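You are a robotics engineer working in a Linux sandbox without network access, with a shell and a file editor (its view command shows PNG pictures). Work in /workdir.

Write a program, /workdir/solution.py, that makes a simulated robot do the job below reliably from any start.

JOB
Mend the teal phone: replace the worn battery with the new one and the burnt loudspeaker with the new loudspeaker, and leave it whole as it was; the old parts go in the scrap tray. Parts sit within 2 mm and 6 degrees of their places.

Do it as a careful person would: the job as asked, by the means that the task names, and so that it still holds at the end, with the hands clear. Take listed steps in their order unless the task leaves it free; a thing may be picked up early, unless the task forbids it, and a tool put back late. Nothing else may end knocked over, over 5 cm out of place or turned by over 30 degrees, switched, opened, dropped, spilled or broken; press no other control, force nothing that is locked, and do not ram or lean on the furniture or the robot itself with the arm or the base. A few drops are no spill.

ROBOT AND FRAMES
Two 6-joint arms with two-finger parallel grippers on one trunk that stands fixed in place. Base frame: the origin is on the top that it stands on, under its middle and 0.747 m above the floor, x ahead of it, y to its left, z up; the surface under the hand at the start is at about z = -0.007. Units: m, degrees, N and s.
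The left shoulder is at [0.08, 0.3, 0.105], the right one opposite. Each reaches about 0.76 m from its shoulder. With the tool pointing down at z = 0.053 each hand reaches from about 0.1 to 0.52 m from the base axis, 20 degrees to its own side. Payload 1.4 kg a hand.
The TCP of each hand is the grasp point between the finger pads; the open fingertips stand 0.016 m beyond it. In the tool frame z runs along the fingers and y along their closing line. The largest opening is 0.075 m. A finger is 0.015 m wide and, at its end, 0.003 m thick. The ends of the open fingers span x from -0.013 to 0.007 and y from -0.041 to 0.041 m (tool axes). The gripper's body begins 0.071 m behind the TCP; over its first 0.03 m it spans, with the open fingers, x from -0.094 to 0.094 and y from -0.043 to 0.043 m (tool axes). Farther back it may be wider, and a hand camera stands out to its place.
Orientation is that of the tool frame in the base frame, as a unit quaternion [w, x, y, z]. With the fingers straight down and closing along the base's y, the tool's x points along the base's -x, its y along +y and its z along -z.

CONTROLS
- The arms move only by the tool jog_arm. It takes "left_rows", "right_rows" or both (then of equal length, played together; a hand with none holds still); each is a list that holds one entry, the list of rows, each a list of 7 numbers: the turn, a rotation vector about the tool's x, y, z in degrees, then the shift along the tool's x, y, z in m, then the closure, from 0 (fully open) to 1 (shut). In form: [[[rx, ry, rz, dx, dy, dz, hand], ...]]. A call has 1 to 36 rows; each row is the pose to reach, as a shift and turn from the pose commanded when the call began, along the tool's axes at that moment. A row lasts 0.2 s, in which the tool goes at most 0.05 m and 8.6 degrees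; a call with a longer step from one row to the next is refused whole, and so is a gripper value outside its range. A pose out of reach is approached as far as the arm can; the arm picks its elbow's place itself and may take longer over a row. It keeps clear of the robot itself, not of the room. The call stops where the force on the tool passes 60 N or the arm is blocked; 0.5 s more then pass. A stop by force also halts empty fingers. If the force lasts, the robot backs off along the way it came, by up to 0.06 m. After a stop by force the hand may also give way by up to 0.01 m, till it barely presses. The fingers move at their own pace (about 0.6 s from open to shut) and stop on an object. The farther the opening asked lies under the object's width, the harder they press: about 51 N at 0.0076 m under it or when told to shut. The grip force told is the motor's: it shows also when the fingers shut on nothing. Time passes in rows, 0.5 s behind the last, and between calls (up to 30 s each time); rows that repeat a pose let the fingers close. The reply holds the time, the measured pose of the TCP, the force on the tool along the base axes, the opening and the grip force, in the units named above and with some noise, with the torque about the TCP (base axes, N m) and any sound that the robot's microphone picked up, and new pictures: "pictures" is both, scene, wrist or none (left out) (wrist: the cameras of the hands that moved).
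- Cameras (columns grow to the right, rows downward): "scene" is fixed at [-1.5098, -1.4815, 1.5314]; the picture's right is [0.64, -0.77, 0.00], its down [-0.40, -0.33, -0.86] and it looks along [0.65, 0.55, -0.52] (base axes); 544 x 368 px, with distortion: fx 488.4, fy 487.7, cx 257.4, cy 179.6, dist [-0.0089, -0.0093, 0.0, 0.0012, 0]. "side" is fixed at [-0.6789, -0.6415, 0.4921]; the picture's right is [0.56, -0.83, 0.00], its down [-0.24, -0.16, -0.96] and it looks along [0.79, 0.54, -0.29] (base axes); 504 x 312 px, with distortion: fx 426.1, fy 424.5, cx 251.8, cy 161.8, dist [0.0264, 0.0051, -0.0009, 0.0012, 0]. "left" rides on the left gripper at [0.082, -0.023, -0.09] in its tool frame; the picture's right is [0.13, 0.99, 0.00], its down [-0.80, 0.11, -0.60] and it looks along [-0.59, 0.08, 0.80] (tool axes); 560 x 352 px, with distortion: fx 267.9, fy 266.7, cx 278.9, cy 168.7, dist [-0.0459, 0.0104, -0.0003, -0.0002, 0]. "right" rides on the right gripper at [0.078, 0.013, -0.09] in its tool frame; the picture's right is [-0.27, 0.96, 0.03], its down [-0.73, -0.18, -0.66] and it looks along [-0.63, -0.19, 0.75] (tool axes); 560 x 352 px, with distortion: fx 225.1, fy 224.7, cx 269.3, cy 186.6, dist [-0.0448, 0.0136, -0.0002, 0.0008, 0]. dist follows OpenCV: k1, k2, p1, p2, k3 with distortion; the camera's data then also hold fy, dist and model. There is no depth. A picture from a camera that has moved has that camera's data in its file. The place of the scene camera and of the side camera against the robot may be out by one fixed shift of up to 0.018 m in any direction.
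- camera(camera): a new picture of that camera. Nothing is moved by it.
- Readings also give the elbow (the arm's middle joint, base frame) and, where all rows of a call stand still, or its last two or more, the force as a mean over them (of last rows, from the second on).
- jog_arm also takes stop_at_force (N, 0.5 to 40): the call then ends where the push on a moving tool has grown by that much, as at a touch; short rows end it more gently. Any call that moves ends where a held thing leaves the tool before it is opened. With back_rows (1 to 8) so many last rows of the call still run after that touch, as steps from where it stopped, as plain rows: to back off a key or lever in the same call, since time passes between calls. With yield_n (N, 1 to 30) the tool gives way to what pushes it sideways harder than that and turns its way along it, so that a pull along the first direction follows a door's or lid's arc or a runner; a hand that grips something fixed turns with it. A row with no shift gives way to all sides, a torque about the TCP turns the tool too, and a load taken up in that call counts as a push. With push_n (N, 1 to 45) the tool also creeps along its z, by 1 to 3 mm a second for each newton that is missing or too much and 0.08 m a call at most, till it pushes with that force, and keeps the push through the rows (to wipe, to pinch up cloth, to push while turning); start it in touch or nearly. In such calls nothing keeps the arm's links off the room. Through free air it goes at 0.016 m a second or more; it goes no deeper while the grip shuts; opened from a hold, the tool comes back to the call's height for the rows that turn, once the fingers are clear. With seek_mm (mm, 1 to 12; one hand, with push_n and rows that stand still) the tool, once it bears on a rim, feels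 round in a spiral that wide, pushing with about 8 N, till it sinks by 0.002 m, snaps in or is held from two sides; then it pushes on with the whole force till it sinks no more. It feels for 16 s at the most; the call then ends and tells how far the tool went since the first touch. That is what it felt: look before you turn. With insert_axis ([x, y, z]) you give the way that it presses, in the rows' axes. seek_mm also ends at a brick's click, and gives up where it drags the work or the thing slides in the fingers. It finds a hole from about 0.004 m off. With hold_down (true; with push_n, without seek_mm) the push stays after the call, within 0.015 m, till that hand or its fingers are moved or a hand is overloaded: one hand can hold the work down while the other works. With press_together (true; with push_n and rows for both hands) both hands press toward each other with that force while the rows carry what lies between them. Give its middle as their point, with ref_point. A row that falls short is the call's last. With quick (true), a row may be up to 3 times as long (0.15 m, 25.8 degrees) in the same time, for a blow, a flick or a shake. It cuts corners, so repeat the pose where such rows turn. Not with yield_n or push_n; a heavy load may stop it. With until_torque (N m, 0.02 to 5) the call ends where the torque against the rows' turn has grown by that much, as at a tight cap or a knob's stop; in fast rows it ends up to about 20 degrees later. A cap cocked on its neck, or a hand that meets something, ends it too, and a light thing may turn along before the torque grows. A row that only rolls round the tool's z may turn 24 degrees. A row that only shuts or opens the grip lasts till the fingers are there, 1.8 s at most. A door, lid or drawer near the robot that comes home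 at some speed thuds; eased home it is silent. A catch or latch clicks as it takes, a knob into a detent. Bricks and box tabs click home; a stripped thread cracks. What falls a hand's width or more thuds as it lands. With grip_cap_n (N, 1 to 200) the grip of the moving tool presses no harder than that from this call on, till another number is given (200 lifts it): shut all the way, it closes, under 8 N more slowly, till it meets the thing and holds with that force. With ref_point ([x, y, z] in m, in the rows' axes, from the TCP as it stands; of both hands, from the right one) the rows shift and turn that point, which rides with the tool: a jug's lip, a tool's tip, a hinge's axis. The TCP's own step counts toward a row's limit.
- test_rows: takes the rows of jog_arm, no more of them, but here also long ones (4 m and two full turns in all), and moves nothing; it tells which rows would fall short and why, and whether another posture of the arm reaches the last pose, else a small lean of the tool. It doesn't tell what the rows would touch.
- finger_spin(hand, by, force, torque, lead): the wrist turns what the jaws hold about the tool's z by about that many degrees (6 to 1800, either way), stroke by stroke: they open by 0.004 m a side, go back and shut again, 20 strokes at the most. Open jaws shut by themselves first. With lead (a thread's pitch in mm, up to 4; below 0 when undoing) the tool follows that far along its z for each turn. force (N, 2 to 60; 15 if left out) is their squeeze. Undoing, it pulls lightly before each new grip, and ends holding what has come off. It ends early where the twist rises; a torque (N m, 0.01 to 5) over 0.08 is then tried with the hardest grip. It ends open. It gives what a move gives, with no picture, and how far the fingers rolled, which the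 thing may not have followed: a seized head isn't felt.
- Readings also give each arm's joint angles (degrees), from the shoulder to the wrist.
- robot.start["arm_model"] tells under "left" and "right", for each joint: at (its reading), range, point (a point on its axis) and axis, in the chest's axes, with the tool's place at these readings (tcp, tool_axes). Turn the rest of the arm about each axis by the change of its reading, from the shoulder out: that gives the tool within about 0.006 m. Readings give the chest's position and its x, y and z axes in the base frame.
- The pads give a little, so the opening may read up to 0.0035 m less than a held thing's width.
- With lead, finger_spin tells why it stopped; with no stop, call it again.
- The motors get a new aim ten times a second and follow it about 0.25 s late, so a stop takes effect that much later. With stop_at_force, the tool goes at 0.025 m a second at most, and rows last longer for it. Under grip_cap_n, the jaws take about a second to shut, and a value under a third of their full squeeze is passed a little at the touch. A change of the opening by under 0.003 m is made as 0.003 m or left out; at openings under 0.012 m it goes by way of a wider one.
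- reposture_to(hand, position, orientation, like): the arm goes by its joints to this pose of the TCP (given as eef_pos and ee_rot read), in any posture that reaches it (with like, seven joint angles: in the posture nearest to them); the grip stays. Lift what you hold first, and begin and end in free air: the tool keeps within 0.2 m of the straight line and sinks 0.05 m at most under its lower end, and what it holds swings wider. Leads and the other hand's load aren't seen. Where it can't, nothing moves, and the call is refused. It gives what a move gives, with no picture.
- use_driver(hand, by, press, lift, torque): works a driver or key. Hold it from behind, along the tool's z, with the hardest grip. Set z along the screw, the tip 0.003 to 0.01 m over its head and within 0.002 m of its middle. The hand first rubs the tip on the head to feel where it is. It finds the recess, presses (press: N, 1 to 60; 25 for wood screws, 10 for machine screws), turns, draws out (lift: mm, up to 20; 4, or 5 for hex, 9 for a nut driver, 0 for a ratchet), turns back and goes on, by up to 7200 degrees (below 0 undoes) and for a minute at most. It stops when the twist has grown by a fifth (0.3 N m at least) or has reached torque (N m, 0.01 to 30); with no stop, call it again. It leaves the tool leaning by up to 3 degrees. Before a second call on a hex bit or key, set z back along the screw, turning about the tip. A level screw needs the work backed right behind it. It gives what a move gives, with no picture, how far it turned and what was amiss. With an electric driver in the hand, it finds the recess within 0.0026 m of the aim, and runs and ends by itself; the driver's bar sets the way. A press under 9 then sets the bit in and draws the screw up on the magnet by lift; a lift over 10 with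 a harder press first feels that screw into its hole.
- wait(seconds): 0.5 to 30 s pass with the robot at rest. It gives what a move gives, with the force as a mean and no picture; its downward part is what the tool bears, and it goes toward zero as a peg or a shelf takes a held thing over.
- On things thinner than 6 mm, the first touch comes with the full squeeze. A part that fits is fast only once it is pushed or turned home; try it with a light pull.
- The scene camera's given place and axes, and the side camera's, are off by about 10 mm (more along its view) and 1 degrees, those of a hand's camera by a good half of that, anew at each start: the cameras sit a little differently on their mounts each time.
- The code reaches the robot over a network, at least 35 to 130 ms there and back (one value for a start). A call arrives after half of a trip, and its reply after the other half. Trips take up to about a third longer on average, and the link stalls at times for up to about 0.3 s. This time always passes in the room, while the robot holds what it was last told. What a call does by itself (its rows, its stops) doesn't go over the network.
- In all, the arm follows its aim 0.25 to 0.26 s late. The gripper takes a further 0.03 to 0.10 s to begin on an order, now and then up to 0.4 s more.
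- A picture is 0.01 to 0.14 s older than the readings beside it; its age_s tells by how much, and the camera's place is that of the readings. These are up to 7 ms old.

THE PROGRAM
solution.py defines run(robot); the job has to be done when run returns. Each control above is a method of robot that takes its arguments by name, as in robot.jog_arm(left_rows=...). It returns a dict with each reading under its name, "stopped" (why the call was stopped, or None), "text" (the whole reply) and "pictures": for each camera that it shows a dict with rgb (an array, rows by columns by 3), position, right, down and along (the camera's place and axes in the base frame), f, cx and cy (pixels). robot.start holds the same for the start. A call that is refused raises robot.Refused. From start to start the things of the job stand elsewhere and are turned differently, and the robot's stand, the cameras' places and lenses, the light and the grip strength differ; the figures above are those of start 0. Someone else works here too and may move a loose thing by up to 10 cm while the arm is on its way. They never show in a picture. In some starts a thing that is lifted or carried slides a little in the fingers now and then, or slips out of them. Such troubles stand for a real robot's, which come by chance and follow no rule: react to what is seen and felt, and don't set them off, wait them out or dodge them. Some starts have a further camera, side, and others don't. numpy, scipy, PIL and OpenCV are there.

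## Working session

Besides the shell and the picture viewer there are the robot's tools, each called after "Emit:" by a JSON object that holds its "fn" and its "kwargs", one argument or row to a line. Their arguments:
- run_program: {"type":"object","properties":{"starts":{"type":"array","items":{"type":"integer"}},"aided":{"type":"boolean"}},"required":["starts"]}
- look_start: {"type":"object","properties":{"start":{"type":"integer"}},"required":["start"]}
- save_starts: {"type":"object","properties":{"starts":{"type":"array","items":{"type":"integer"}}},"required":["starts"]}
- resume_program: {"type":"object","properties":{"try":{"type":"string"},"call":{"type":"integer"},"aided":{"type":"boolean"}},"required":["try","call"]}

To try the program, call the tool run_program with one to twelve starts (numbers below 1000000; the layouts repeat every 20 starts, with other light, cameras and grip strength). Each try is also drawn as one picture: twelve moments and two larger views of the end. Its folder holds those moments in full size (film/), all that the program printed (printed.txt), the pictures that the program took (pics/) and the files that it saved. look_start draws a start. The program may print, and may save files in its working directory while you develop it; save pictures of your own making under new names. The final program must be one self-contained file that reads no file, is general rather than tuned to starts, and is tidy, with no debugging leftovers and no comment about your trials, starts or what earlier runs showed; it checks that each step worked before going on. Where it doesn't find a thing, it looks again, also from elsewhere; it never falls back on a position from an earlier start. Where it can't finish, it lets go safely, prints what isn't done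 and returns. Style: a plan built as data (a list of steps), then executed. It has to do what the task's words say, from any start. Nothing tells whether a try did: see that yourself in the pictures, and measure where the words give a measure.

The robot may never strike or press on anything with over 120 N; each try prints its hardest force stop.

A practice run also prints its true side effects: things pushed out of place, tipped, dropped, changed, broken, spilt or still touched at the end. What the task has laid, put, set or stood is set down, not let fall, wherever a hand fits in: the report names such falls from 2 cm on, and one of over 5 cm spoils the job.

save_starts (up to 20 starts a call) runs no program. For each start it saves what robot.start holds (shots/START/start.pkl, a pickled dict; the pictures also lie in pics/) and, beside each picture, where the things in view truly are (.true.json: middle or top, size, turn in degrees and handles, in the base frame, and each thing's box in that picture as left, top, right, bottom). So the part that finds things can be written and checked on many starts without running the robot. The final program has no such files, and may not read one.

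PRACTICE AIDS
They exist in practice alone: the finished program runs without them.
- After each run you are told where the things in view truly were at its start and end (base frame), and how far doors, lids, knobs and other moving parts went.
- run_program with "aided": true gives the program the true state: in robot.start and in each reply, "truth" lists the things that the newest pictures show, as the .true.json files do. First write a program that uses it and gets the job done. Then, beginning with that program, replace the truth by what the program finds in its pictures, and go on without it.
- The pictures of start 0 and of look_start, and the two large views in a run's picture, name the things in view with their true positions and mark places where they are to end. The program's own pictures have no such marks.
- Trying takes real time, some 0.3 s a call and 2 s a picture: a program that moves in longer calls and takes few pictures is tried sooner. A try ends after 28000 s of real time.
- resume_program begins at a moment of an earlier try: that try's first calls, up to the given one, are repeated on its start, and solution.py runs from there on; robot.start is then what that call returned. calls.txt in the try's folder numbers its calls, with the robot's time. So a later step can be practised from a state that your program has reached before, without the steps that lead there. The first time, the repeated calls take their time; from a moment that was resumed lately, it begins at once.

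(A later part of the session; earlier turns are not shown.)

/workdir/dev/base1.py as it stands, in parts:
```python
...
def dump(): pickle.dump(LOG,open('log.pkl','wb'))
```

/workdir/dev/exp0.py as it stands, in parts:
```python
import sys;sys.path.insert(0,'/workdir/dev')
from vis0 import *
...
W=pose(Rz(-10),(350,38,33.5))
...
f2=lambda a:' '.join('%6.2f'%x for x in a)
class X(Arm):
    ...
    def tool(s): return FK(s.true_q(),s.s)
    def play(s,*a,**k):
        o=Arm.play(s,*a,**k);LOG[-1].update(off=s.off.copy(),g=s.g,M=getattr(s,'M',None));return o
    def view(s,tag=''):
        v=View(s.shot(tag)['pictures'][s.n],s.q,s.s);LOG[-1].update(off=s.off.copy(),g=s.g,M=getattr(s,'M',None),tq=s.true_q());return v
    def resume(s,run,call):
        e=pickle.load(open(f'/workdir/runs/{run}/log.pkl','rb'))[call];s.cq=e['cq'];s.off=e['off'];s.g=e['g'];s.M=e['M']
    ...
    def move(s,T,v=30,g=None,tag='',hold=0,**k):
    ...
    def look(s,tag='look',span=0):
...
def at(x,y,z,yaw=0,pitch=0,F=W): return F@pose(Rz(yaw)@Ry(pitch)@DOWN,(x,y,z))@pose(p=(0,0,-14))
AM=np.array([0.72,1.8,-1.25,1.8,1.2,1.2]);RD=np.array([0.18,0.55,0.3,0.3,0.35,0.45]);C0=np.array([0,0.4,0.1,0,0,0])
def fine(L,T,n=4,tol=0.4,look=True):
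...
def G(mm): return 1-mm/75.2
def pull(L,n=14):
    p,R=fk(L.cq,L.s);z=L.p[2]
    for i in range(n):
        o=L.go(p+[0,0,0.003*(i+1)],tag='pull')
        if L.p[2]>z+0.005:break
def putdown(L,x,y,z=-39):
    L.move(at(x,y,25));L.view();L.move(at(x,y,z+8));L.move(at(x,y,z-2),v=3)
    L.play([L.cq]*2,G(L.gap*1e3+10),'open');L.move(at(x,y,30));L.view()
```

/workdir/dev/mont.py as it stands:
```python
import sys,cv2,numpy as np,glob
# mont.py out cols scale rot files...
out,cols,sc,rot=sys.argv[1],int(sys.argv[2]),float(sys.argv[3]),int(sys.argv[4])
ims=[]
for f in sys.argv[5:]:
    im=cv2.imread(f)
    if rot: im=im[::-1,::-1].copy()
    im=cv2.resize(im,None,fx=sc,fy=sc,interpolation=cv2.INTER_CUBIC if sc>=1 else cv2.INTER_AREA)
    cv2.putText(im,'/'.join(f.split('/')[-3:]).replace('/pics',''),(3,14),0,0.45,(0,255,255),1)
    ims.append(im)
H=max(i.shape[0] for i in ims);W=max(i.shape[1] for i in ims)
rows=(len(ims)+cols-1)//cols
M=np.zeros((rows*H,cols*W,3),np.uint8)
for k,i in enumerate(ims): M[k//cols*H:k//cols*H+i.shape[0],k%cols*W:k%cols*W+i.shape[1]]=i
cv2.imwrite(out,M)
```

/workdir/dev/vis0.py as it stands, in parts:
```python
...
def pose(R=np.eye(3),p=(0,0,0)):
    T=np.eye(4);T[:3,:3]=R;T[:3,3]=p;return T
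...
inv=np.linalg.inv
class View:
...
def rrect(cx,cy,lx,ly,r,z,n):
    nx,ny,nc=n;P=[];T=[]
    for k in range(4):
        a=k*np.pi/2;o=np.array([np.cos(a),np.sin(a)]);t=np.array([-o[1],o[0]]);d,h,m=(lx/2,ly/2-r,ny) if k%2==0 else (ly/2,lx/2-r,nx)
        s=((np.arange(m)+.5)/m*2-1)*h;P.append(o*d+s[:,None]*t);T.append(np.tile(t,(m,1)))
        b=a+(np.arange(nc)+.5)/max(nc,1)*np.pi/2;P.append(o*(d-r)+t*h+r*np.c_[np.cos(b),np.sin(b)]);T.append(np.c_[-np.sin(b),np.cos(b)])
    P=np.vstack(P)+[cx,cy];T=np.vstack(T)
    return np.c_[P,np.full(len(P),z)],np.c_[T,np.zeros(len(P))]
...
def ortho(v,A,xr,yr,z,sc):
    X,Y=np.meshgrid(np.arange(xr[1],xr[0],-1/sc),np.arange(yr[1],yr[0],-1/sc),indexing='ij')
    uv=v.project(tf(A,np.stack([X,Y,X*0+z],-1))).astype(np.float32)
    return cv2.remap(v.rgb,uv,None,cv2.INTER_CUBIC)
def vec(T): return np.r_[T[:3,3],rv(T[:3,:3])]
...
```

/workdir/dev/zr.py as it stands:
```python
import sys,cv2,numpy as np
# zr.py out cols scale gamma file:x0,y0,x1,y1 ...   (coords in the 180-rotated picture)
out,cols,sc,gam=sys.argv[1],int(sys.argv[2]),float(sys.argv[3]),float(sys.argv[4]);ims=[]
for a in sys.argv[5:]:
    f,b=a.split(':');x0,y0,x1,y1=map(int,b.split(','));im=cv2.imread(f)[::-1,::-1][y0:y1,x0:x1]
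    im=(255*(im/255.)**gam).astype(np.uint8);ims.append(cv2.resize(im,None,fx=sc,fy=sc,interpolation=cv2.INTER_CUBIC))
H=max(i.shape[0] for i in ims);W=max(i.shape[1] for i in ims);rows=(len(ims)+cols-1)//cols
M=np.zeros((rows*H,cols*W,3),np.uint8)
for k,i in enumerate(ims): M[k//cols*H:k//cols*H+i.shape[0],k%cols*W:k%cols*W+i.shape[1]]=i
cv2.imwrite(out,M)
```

```bash
cd /workdir && grep -E "^(grip|pull)|look" runs/012_start0/printed.txt | cut -c1-190 | head -24; tail -2 runs/012_start0/calls.txt
cat > solution.py <<'EOF'
import sys;sys.path.insert(0,'/workdir/dev')
from exp0 import *
def run(robot):
  try:
    L=X(robot,'left');L.resume('012_start0',-1);L.shell=False;L.off=X.off.copy()
    L.extra=[rrect(-7.2,0,63,50,1,-2.5,(20,14,0))]
    putdown(L,50,150)
    L.move(at(0,0,60),g=0);L.look(span=15)
    for x,y,z,yaw,pitch in[(0,0,30,0,0),(-50,0,12,0,0),(-50,0,12,0,20),(-10,0,12,0,-20),(40,0,12,0,20),(70,0,12,0,0),(40,0,16,80,0),(40,30,16,80,0),(-50,30,16,80,0),(-50,0,16,80,20),(-50,0,20,0,0),(-50,0,16,-60,0),(0,0,16,-60,0),(40,0,16,-60,0),(0,0,40,0,0)]:
        try:
          L.move(at(x,y,z,yaw,pitch),hold=1);L.look(span=6)
        except AssertionError: print('skip',x,y,z,yaw,pitch)
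  finally: dump()
EOF
```

```text
  look -14.77  -2.40  53.24  -0.89  -0.11  -1.30 | jump  -0.75   1.62   0.57 0.83
  look -52.85   0.47  29.05   0.88   1.38  -0.53 | jump   2.24  -2.14  -3.00 0.96
  look -54.31   1.41  16.64   0.72   0.84  -0.04 | jump  -1.35   1.24   0.40 0.96
  look -51.28  -0.66  18.33  -0.02  -0.52  -0.00 | jump  -0.80  -0.01   0.09 0.97
  look -51.66  -1.19  19.13  -0.19  -0.38  -0.01 | jump   0.25   0.46   0.61 0.97
  look -51.72  -0.10  13.84  -0.16  -0.22   0.03 | jump   0.75  -0.27   0.35 0.96
  look -51.07  -0.39   8.45   0.01   0.06   0.02 | jump  -0.18  -0.37  -0.37 0.96
  look -52.28   0.34   7.65   0.13   0.40   0.03 | jump  -0.28   0.29  -0.29 0.96
  look -52.77   0.61   7.83   0.03   0.26  -0.00 | jump   0.20   0.16  -0.15 0.97
grip left t 76.0 p [295.1  39.1  44.5] dq [-0.04  1.33 -0.46  0.15 -0.22  0.02] F [ 1.9 -1.4 -0.2] gap 0.0568 50.9 
  look -52.61   0.02   7.75  -0.21   0.41   0.02 | jump  -0.12  -0.08  -0.06 0.99
pull left t 76.9 p [294.7  39.2  44.7] dq [-0.01  1.46  0.01 -0.36 -0.23  0.03] F [ 0.9 -0.2 -1.4] gap 0.0568 51.2 
pull left t 77.7 p [294.3  39.5  44.8] dq [-0.01  1.59  0.51 -0.88 -0.23  0.04] F [ 0.5 -0.6 -2. ] gap 0.0568 51.4 
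pull left t 78.5 p [294.1  39.4  45. ] dq [ 0.03  1.71  0.99 -1.45 -0.24  0.05] F [ 0.5 -1.3  0.1] gap 0.0568 50.5 
pull left t 79.8 p [293.7  39.8  49.2] dq [ 0.    1.55  0.95 -1.2  -0.29  0.04] F [ 0.1 -0.4 -1.6] gap 0.0552 50.9 {'heard': 'pop'}
pull left t 80.6 p [293.   40.4  49.8] dq [ 0.    1.58  1.48 -1.61 -0.31  0.04] F [ 0.2 -1.4 -0.9] gap 0.0552 50.8 
  look  43.51   0.83  31.35   0.01   0.09   1.29 | jump  -1.17  -2.11   1.63 0.88
  look  40.02   1.45  16.65   1.08   0.66   0.48 | jump  -1.69  -0.21   2.88 0.79
  look  40.87  -0.22  17.57   0.58  -0.00  -0.23 | jump  -1.95  -0.61  -0.08 0.82
  look  39.40  -1.67  17.29  -0.26  -0.34  -0.31 | jump  -3.94   0.95   0.81 0.77
  look  40.71   0.41  15.75  -0.32  -0.56   0.12 | jump  -1.94   0.14   0.65 0.73
  look  42.35  -0.97   7.52  -0.01   0.11   0.11 | jump  -1.79   0.60  -0.69 0.74
  look  39.53  -0.85   8.27   0.04   0.11  -0.01 | jump  -2.66   0.76  -0.60 0.67
  look  39.43  -0.40  13.41  -0.34  -0.25   0.02 | jump  -3.33   0.66   0.65 0.67
104 111.8 s camera
105 112.8 s jog_arm
```

Emit:
{"fn": "resume_program", "kwargs": {
  "try": "012_start0",
  "call": 105,
  "aided": true
}}

```text
start 0: the program ran to its end; ended at 152 s after 33 calls; force stops 0; side effects: none; picture: runs/013_start0/film.png
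truly, at the start (base frame, m): phone frame middle [0.35, 0.038, 0.026], turned -100.0 degrees; battery middle [0.287, 0.245, 0.007], turned 127.0 degrees; back shell middle [0.35, 0.038, 0.029], turned -100.0 degrees; scrap top [0.313, -0.282, -0.003], turned -97.0 degrees; scrap tray middle [0.313, -0.282, 0.006], turned -97.0 degrees; parts rest middle [0.295, 0.216, -0.001], turned -71.0 degrees; air duster can middle [0.584, -0.496, 0.083], turned -68.0 degrees; leaflet middle [0.602, -0.088, 0.116], turned -100.0 degrees; shell carton middle [0.723, 0.417, 0.077], turned -111.0 degrees; shell carton middle [0.728, 0.421, 0.044], turned -106.0 degrees; shell carton middle [0.732, 0.424, 0.01], turned -113.0 degrees
truly, at the end (base frame, m): phone frame middle [0.35, 0.038, 0.026], turned -100.0 degrees; camera module middle [0.405, 0.045, 0.028], turned -100.0 degrees; battery middle [0.287, 0.245, 0.007], turned 127.0 degrees; loudspeaker middle [0.309, 0.18, 0.007], turned 87.0 degrees; large board cover middle [0.41, 0.176, -0.004], turned -100.0 degrees; narrow bottom cover middle [0.317, -0.054, -0.004], turned -100.0 degrees; back shell middle [0.45, 0.277, -0.003], turned -101.0 degrees; worn battery middle [0.343, 0.04, 0.029], turned -100.0 degrees; burnt loudspeaker middle [0.296, 0.036, 0.029], turned -100.0 degrees; scrap top [0.313, -0.282, -0.003], turned -97.0 degrees; scrap tray middle [0.313, -0.282, 0.006], turned -97.0 degrees; parts rest middle [0.295, 0.216, -0.001], turned -71.0 degrees; leaflet middle [0.602, -0.088, 0.116], turned -100.0 degrees; air duster can middle [0.584, -0.496, 0.083], turned -68.0 degrees
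  20.92   0.13 -19.41  -0.24 | jump  -1.53  -0.07  -1.37 0.89
skip 40 0 12 0 20
skip 70 0 12 0 0
 left t 131.8 p [387.5  25.1  70.6] dq [ 0.34 -1.2   0.99 -1.17  1.01 -1.24] F [-4.1  2.1 -1. ] gap 0.0752 0.1 
    err   0.13   1.73  -1.48 |  -0.16   0.20  -0.01   0.15   0.13  -0.31
  look  39.96  -0.53  33.43   0.66   0.13  80.15 | jump  -0.27  -2.24   4.91 0.96
 left t 133.3 p [395.9  56.2  62.7] dq [ 0.17  2.02 -1.03  1.19  0.89  0.92] F [ 2.4 -2.8 -0.4] gap 0.0752 0.0 
    err   1.85   2.23  -4.06 |  -0.40   0.62  -0.03  -0.14  -0.01  -0.04
  look  41.21  31.53  24.50   0.03   0.36  80.11 | jump  -0.39  -0.93  -1.44 0.97
 left t 135.2 p [302.8  71.9  62.6] dq [-0.57  1.43 -0.48  0.95 -0.94 -1.24] F [ 3.  -1.2  1.1] gap 0.0752 0.0 
    err  -0.48   1.21  -2.37 |  -0.16   0.03   0.52  -0.42  -0.04  -0.32
  look -52.05  33.12  24.60   0.13  -0.67  79.98 | jump  -1.00   2.21  -3.03 0.77
 left t 137.3 p [302.8  47.2  68.3] dq [ 0.36 -1.11 -1.01  1.29  1.17  0.94] F [-1.8 -1.   0.8] gap 0.0752 0.1 
    err   0.86   1.26  -2.06 |  -0.13   0.29  -0.01  -0.01   0.30  -0.01
  look -48.30   5.35  28.79 -13.81  16.27  79.19 | jump   0.11  -0.79   1.69 0.83
 left t 141.8 p [299.3  39.4  67.8] dq [-0.48 -0.96  0.77  1.46 -1.03  1.19] F [-2.6  2.2 -0.8] gap 0.0752 0.0 
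    err  -0.09  -0.33  -1.47 |  -0.05   0.44  -0.23   0.19  -0.15   0.26
  look -48.47   1.73  32.22   0.25   1.08   0.36 | jump   1.90   1.77  -0.31 0.94
 left t 145.5 p [297.4  38.7  61.5] dq [-0.71  1.88 -1.04  1.27  0.22  1.  ] F [ 2.5 -2.9  0.2] gap 0.0752 0.1 
    err   1.08   1.08  -2.67 |  -0.30   0.48  -0.04  -0.04  -0.09   0.06
  look -49.51   2.66  26.04   0.08   0.45 -59.85 | jump  -0.14   1.45  -1.29 0.88
 left t 147.0 p [349.   30.3  66.5] dq [ 0.25 -1.11  0.65 -1.25  0.2   0.85] F [-2.9  2.8  0.1] gap 0.0752 0.0 
    err   2.13   0.72  -0.54 |  -0.29   0.29  -0.35   0.06  -0.02  -0.12
  look   1.63   0.76  32.13  -0.61  -0.28 -59.77 | jump  -0.40  -0.25   2.67 0.91
 left t 148.5 p [386.9  24.5  64.3] dq [ 0.37 -2.04  2.35 -1.96 -1.01  1.13] F [-3.5  3.1 -1.3] gap 0.0752 0.1 
    err  -1.16   1.59  -0.99 |  -0.12  -0.64   1.35  -0.71  -0.12   0.21
  look  38.65   0.79  31.01  -0.02  -0.25 -59.39 | jump  -0.03  -0.58   2.00 0.95
 left t 152.0 p [350.4  30.7  82.6] dq [ 0.26  2.   -0.78  1.14  0.72 -1.27] F [ 2.5 -2.4  0.5] gap 0.0752 0.0 
    err   1.18   1.93  -4.81 |  -0.28   0.60   0.22  -0.19   0.05  -0.34
  look   1.16  -1.00  45.76   1.40   0.92  -0.07 | jump  -0.21  -3.12  -3.43 0.82
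```

```bash
cd /workdir && python3 dev/mont.py pics/m.png 3 1 1 $(ls runs/013_start0/pics/*_left.png | tail -15 | head -12); python3 -c "
import pickle,sys
L=pickle.load(open('runs/013_start0/log.pkl','rb'));print(len(L))
for t in L[-1]['o']['truth'][:10]:print(t)
"; tail -1 runs/013_start0/calls.txt
```

```text
33
{'name': 'phone frame', 'centre': [0.35, 0.038, 0.026], 'size': [0.062, 0.131, 0.005], 'yaw': -100.0, 'tilt': 0, 'foot_top_z': [0.024, 0.028]}
{'name': 'camera module', 'centre': [0.405, 0.045, 0.028], 'size': [0.01, 0.01, 0.003], 'yaw': -100.0, 'tilt': 0, 'foot_top_z': [0.027, 0.03]}
{'name': 'battery', 'centre': [0.287, 0.245, 0.007], 'size': [0.05, 0.063, 0.004], 'yaw': 127.0, 'tilt': 0, 'foot_top_z': [0.005, 0.009]}
{'name': 'loudspeaker', 'centre': [0.309, 0.18, 0.007], 'size': [0.021, 0.013, 0.004], 'yaw': 87.0, 'tilt': 0, 'foot_top_z': [0.005, 0.009]}
{'name': 'large board cover', 'centre': [0.41, 0.176, -0.004], 'size': [0.056, 0.039, 0.005], 'yaw': -100.0, 'tilt': 0, 'foot_top_z': [-0.007, -0.002]}
{'name': 'narrow bottom cover', 'centre': [0.317, -0.054, -0.004], 'size': [0.056, 0.02, 0.005], 'yaw': -100.0, 'tilt': 0, 'foot_top_z': [-0.007, -0.002]}
{'name': 'back shell', 'centre': [0.45, 0.277, -0.003], 'size': [0.062, 0.131, 0.008], 'yaw': -101.0, 'tilt': 0, 'foot_top_z': [-0.007, 0.001]}
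{'name': 'worn battery', 'centre': [0.343, 0.04, 0.029], 'size': [0.05, 0.063, 0.004], 'yaw': -100.0, 'tilt': 0, 'foot_top_z': [0.027, 0.031]}
{'name': 'burnt loudspeaker', 'centre': [0.296, 0.036, 0.029], 'size': [0.021, 0.013, 0.004], 'yaw': -100.0, 'tilt': 0, 'foot_top_z': [0.027, 0.031]}
{'name': 'scrap', 'top': [0.313, -0.282, -0.003], 'size': [0.145, 0.112], 'yaw': -97.0}
138 152.1 s camera
```

View /workdir/pics/m.png

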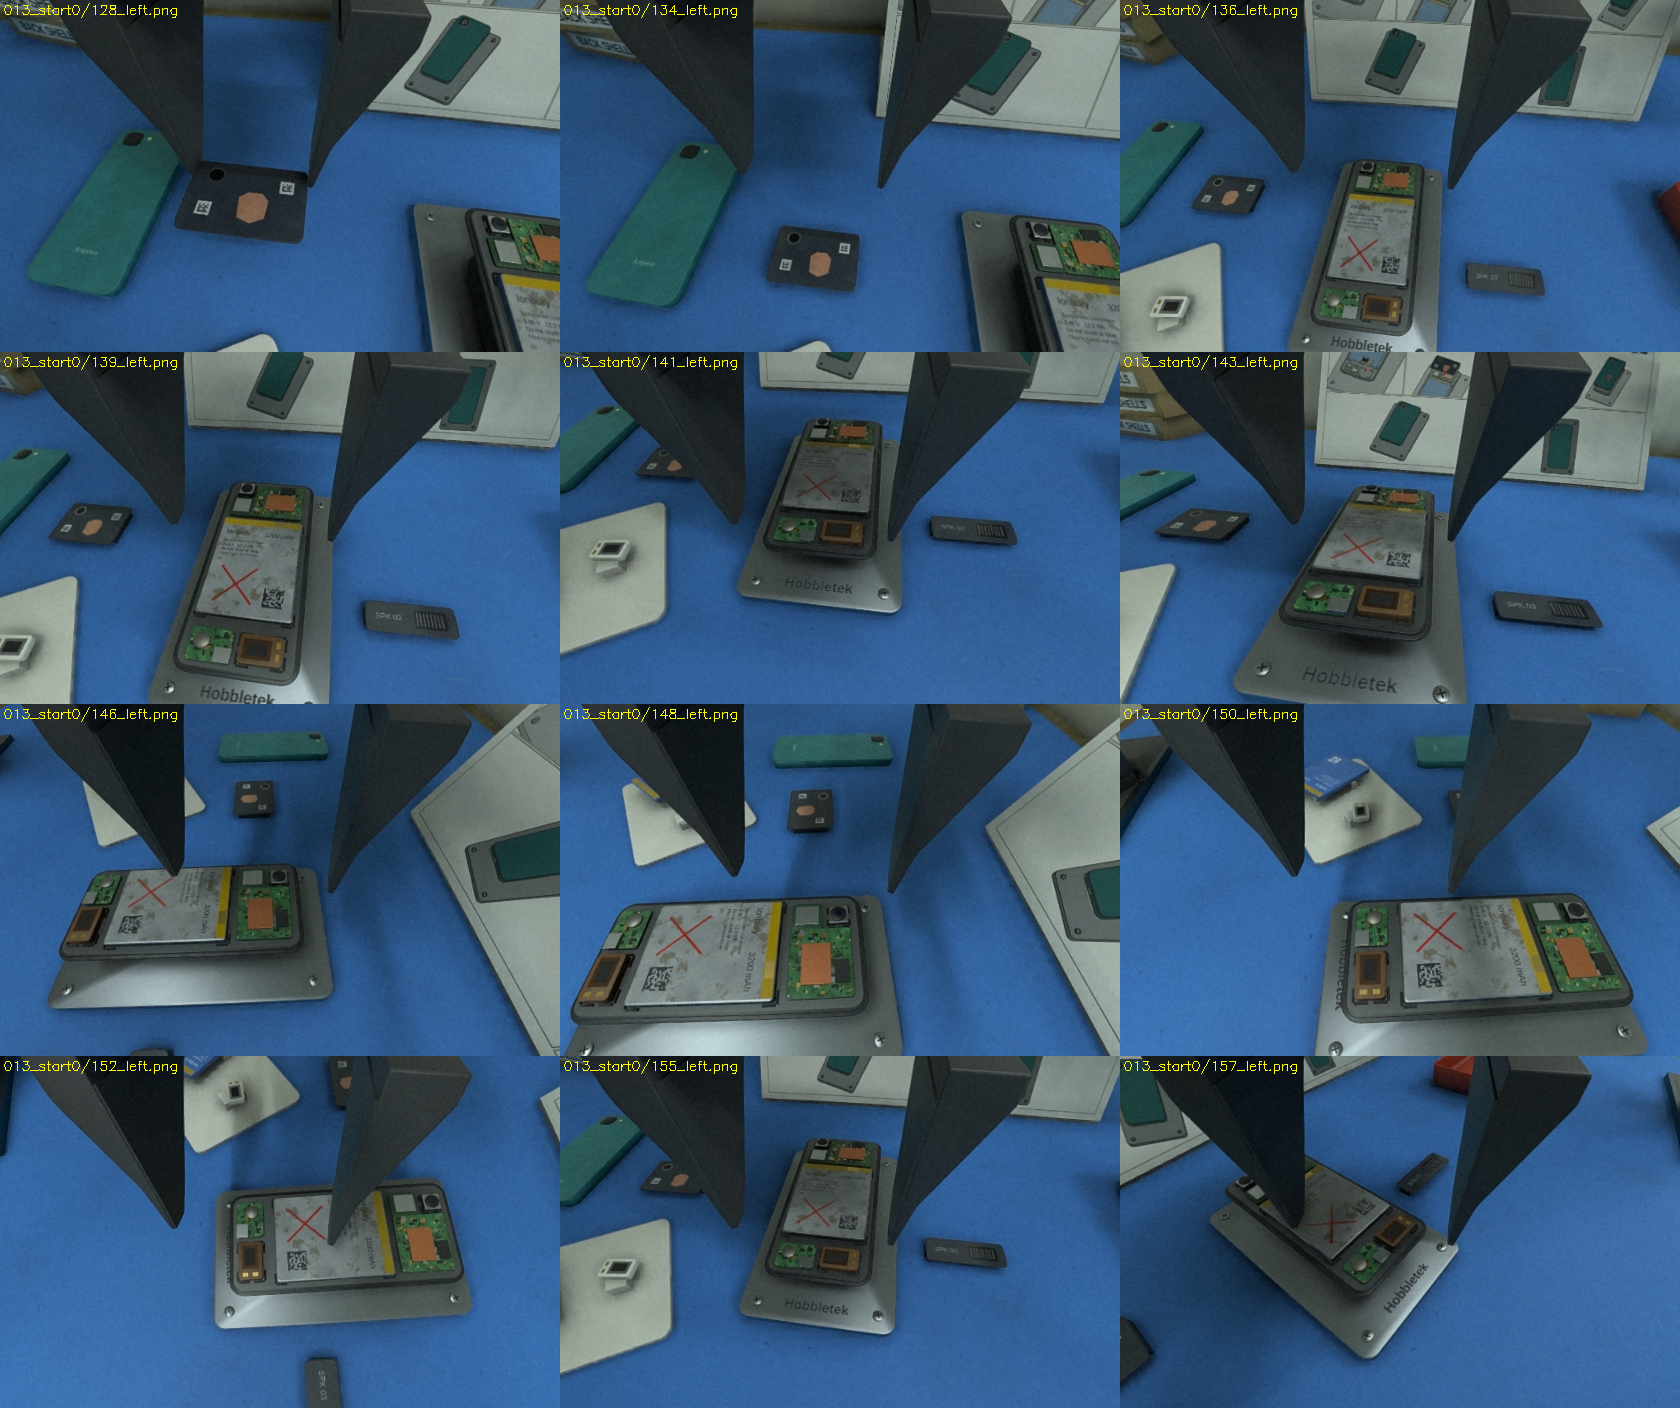

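```bash
cd /workdir && P=runs/013_start0/pics; python3 dev/zr.py pics/m.png 1 5 0.55 $P/150_left.png:205,180,525,330 $P/148_left.png:5,180,325,330; python3 dev/zr.py pics/m2.png 1 8 0.55 $P/143_left.png:145,190,325,300
```

```text
(no output)
```

View /workdir/pics/m.png

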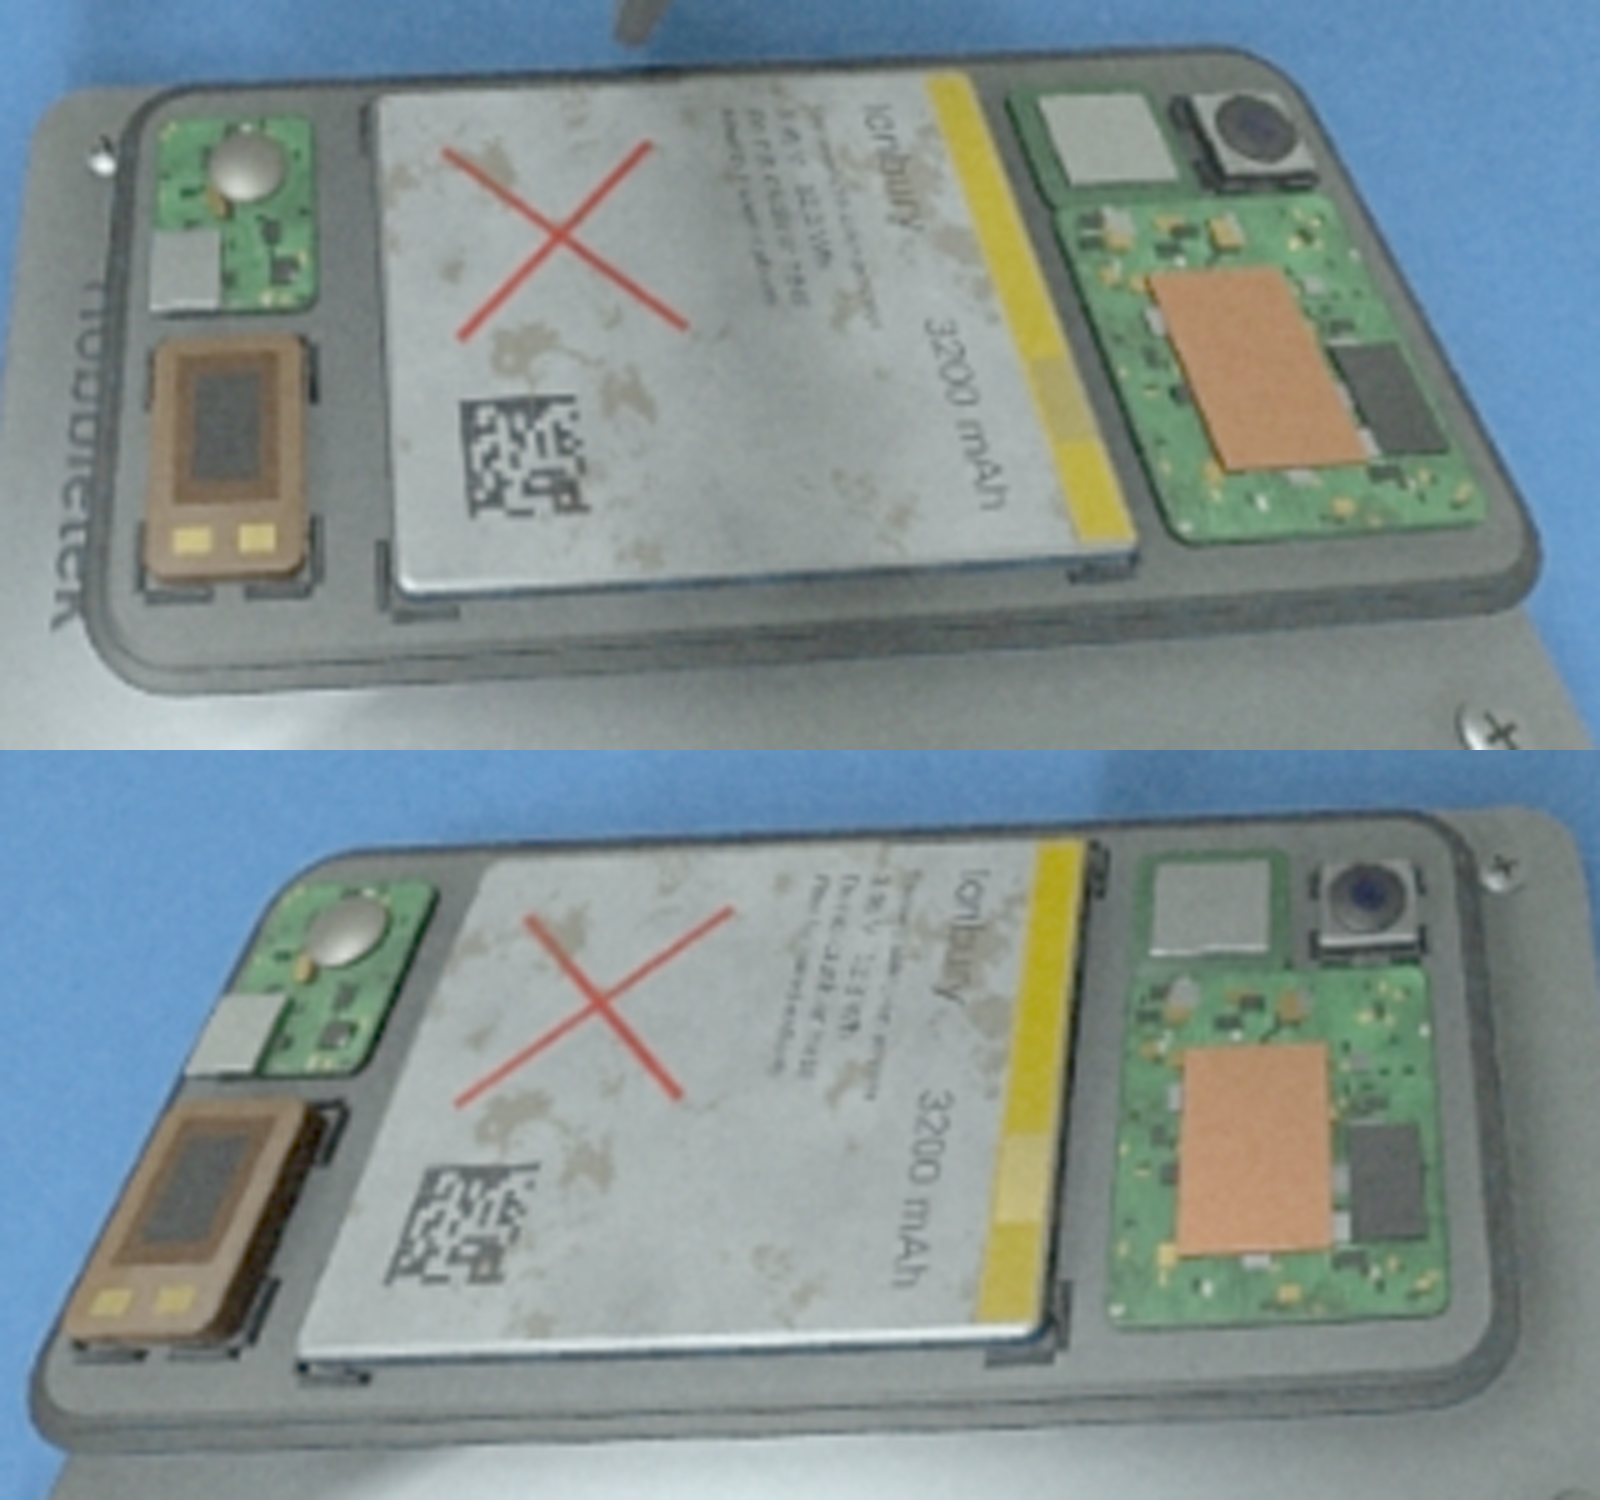

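View /workdir/pics/m2.png

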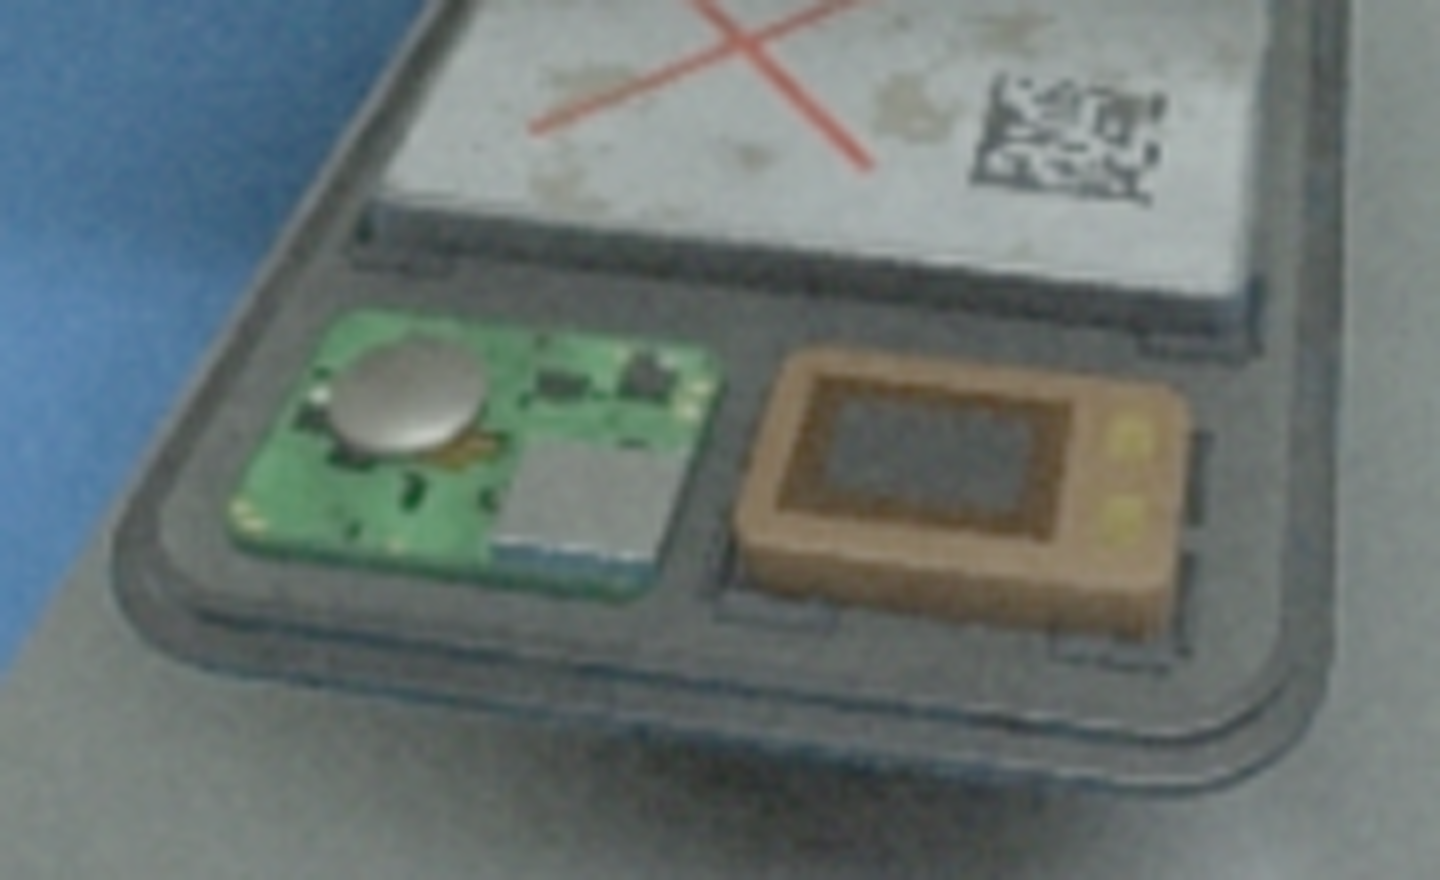

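```bash
cd /workdir && cat > dev/o1.py <<'EOF'
import sys;sys.path.insert(0,'/workdir/dev')
from vis0 import *
L=[e for e in pickle.load(open('runs/013_start0/log.pkl','rb')) if 'A' in e]
ims=[]
for i,z in((6,-5.5),(1,-5.5)):
    e=L[i];v=View(e['o']['pictures']['left'],e['q'],1)
    im=ortho(v,e['A'],(-70,70),(-35,35),z,9)[...,::-1];im=(255*(im/255.)**.6).astype(np.uint8)
    for x in range(-70,71,10):
        cv2.putText(im,str(x),(0,(70-x)*9+4),0,.4,(0,255,255))
        for y in range(-30,31,10): cv2.circle(im,((35-y)*9,(70-x)*9),1,(0,0,255),-1)
    ims.append(im)
cv2.imwrite('pics/m.png',np.hstack(ims))
EOF
python3 dev/o1.py
```

```text
(no output)
```

View /workdir/pics/m.png

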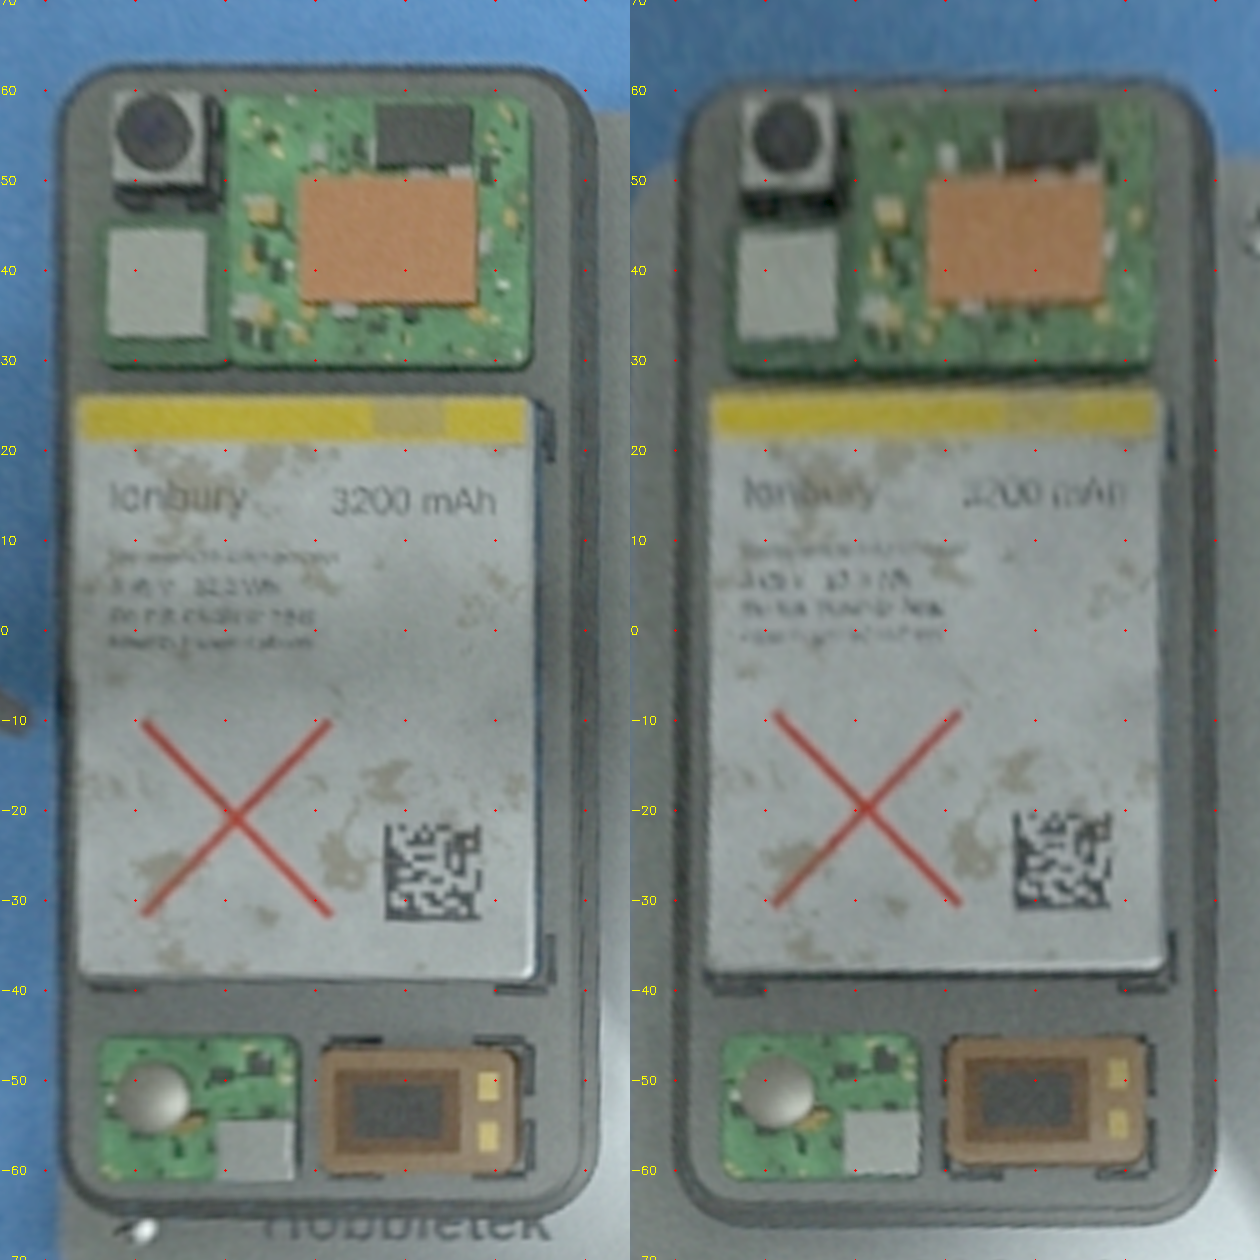

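```bash
cd /workdir && cat >> dev/exp0.py <<'EOF'
INS=[rrect(44.4,-7.2,30,33.6,2,-5.5,(8,8,0)),rrect(43,-8.4,14,19.4,.1,-4.8,(6,6,0)),rrect(-53,13,16,22.4,2,-5.5,(6,8,0))]
def truth(L,names):
    o=L.r.camera(camera=L.n)
    print('   truth',[(t['name'],t.get('centre'),t['yaw'],t.get('tilt'),t.get('foot_top_z')) for t in o['truth'] if t['name'] in names])
KP=np.array([2.2,2.2,1.2,0.55,0.55,0.3])
def press(L,Fs,dz=3,dith=0.7):
    p,R,J,_=fk(L.q,L.s,True);e=np.linalg.solve(J,[0,0,-1e-3,0,0,0])
    c=L.q-C0+RD*np.sign(e)*(abs(e)>0.02)
    for i,F in enumerate(Fs):
        cc=c+e*dz+np.degrees(J[:3].T)@[0,0,-F]/KP
        o=L.play([cc+AM*k*dith for k in(1,-1,1,-1,.7,-.4,0,0)],tag=f'press{F}',quick=True);L.look()
        if o.get('heard'):return True
EOF
cat > solution.py <<'EOF'
import sys;sys.path.insert(0,'/workdir/dev')
from exp0 import *
def run(robot):
  try:
    L=X(robot,'left');L.resume('013_start0',-1);L.shell=False;L.extra=INS
    x=-7.2
    L.move(at(x,0,15),g=G(58));L.look(span=6)
    fine(L,at(x,0,2),3);fine(L,at(x,0,-4.3),4)
    L.play([L.cq]*3,1,'grip');L.look();T0=L.tool()
    for dx,dy in((0,0),(1,0),(0,1.2),(-2,0),(3,0)):
        pull(L);L.look()
        print('=== offset',dx,dy,f2(vec(inv(W)@T0@pose(DOWN))))
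        fine(L,W@pose(p=(dx,dy,3))@inv(W)@T0,5,.3)
        press(L,[0,2,4,7,10,14,20]);truth(L,['worn battery'])
  finally: dump()
EOF
```

```text
(no output)
```

Emit:
{"fn": "resume_program", "kwargs": {
  "try": "013_start0",
  "call": 138,
  "aided": true
}}

```text
start 0: the program ran to its end; ended at 352 s after 197 calls; force stops 0; side effects: ph battery old is still touched; picture: runs/014_start0/film.png
truly, at the start (base frame, m): phone frame middle [0.35, 0.038, 0.026], turned -100.0 degrees; battery middle [0.287, 0.245, 0.007], turned 127.0 degrees; back shell middle [0.35, 0.038, 0.029], turned -100.0 degrees; scrap top [0.313, -0.282, -0.003], turned -97.0 degrees; scrap tray middle [0.313, -0.282, 0.006], turned -97.0 degrees; parts rest middle [0.295, 0.216, -0.001], turned -71.0 degrees; air duster can middle [0.584, -0.496, 0.083], turned -68.0 degrees; leaflet middle [0.602, -0.088, 0.116], turned -100.0 degrees; shell carton middle [0.723, 0.417, 0.077], turned -111.0 degrees; shell carton middle [0.728, 0.421, 0.044], turned -106.0 degrees; shell carton middle [0.732, 0.424, 0.01], turned -113.0 degrees
truly, at the end (base frame, m): phone frame middle [0.35, 0.038, 0.026], turned -100.0 degrees; camera module middle [0.405, 0.045, 0.028], turned -100.0 degrees; battery middle [0.287, 0.245, 0.007], turned 127.0 degrees; loudspeaker middle [0.309, 0.18, 0.007], turned 87.0 degrees; large board cover middle [0.41, 0.176, -0.004], turned -100.0 degrees; narrow bottom cover middle [0.317, -0.054, -0.004], turned -100.0 degrees; back shell middle [0.45, 0.277, -0.003], turned -101.0 degrees; worn battery middle [0.347, 0.039, 0.03], turned -101.0 degrees; burnt loudspeaker middle [0.296, 0.036, 0.029], turned -100.0 degrees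; scrap top [0.313, -0.282, -0.003], turned -97.0 degrees; scrap tray middle [0.313, -0.282, 0.006], turned -97.0 degrees; parts rest middle [0.295, 0.216, -0.001], turned -71.0 degrees; leaflet middle [0.602, -0.088, 0.116], turned -100.0 degrees; air duster can middle [0.584, -0.496, 0.083], turned -68.0 degrees
t t 327.9 p [344.9  27.7  49.2] dq [ 0.29 -0.18 -0.2   0.4   0.56  0.53] F [ 0.4 -0.7  0.2] gap 0.0488 50.5 
  look  -2.67  -2.93  12.02  -0.32  -0.86   0.27 | jump   0.02   0.39  -0.50 0.72
   fine err  -0.81   3.03   0.59 |  -0.27  -0.01  -0.02   0.62  -0.10  -0.43
fine left t 330.4 p [344.9  30.3  50.1] dq [ 0.22  0.41  0.11 -0.38  0.47  0.54] F [0.1 0.  0. ] gap 0.0488 50.3 
  look  -2.84  -0.68  12.45  -0.31  -0.54   0.17 | jump  -0.35  -0.04  -0.47 0.74
   fine err  -1.03   0.78   0.17 |   0.03   0.01  -0.01   0.31   0.05  -0.02
fine left t 332.9 p [343.6  31.3  50.1] dq [-0.04  0.37  0.14 -0.36 -0.19  0.26] F [-0.1  0.9 -0.6] gap 0.0488 50.6 
  look  -4.16  -0.03  13.35   0.29  -0.31  -0.13 | jump  -0.27  -0.55   0.80 0.81
   fine err   0.16  -0.09  -0.73 |  -0.17  -0.15   0.41  -0.45  -0.36   0.07
fine left t 335.4 p [344.4  30.9  50.5] dq [ 0.21  0.97 -0.61  0.56  0.48 -0.27] F [ 1.  -1.2 -0.3] gap 0.0488 49.9 
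  look  -4.12  -0.49  13.46   0.22  -0.35  -0.18 | jump   0.04  -0.25  -0.27 0.84
press0 left t 337.7 p [343.9  30.2  49.8] dq [ 0.14 -0.22 -0.64  0.78  0.05  0.01] F [-1.3  1.  -0.1] gap 0.0488 50.3 
  look  -3.73  -0.57  13.34   0.08  -0.47  -0.07 | jump   0.98   0.46   0.48 0.78
press2 left t 340.0 p [344.1  30.5  49. ] dq [ 0.12 -0.43 -1.01  0.85 -0.    0.02] F [-0.1 -0.3  0.4] gap 0.0488 50.8 
  look  -3.75  -0.59  12.83   0.17  -0.36  -0.15 | jump  -0.18  -0.36   0.30 0.76
press4 left t 342.3 p [343.9  30.6  47.4] dq [ 0.1  -0.59 -1.29  0.85 -0.14  0.03] F [-1.   0.6  2.8] gap 0.0488 50.7 
  look  -3.76  -0.44  10.97   0.05  -0.15  -0.04 | jump   0.24   0.01  -0.33 0.71
press7 left t 344.6 p [343.6  30.   47. ] dq [ 0.2  -1.03 -1.85  0.93 -0.29  0.09] F [-0.8  0.6  5.7] gap 0.0488 50.1 
  look  -3.71  -0.42  10.86  -0.02  -0.08  -0.03 | jump   0.68   0.84   0.34 0.73
press10 left t 346.9 p [343.7  30.4  46.6] dq [ 0.11 -1.54 -2.32  0.99 -0.53  0.13] F [1.1 0.1 6.8] gap 0.0488 50.6 
  look  -3.78  -0.43  10.84  -0.08  -0.10  -0.04 | jump  -0.24  -0.49   0.33 0.73
press14 left t 349.2 p [343.7  30.6  46. ] dq [ 0.09 -2.43 -2.61  0.73 -0.7   0.11] F [ 2.1 -1.7 10.9] gap 0.0488 50.5 
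  look  -3.76  -0.27  10.39  -0.39  -0.28  -0.06 | jump  -0.14   0.09   0.16 0.77
press20 left t 351.5 p [343.5  30.9  45.2] dq [ 0.11 -3.59 -3.34  0.63 -0.91  0.17] F [-0.5 -1.9 13.2] gap 0.0488 50.4 
  look  -3.82  -0.21  10.17  -0.44  -0.45  -0.02 | jump   0.10  -0.03   0.58 0.76
   truth [('worn battery', [0.347, 0.039, 0.03], -101.0, 0, [0.028, 0.032])]
```

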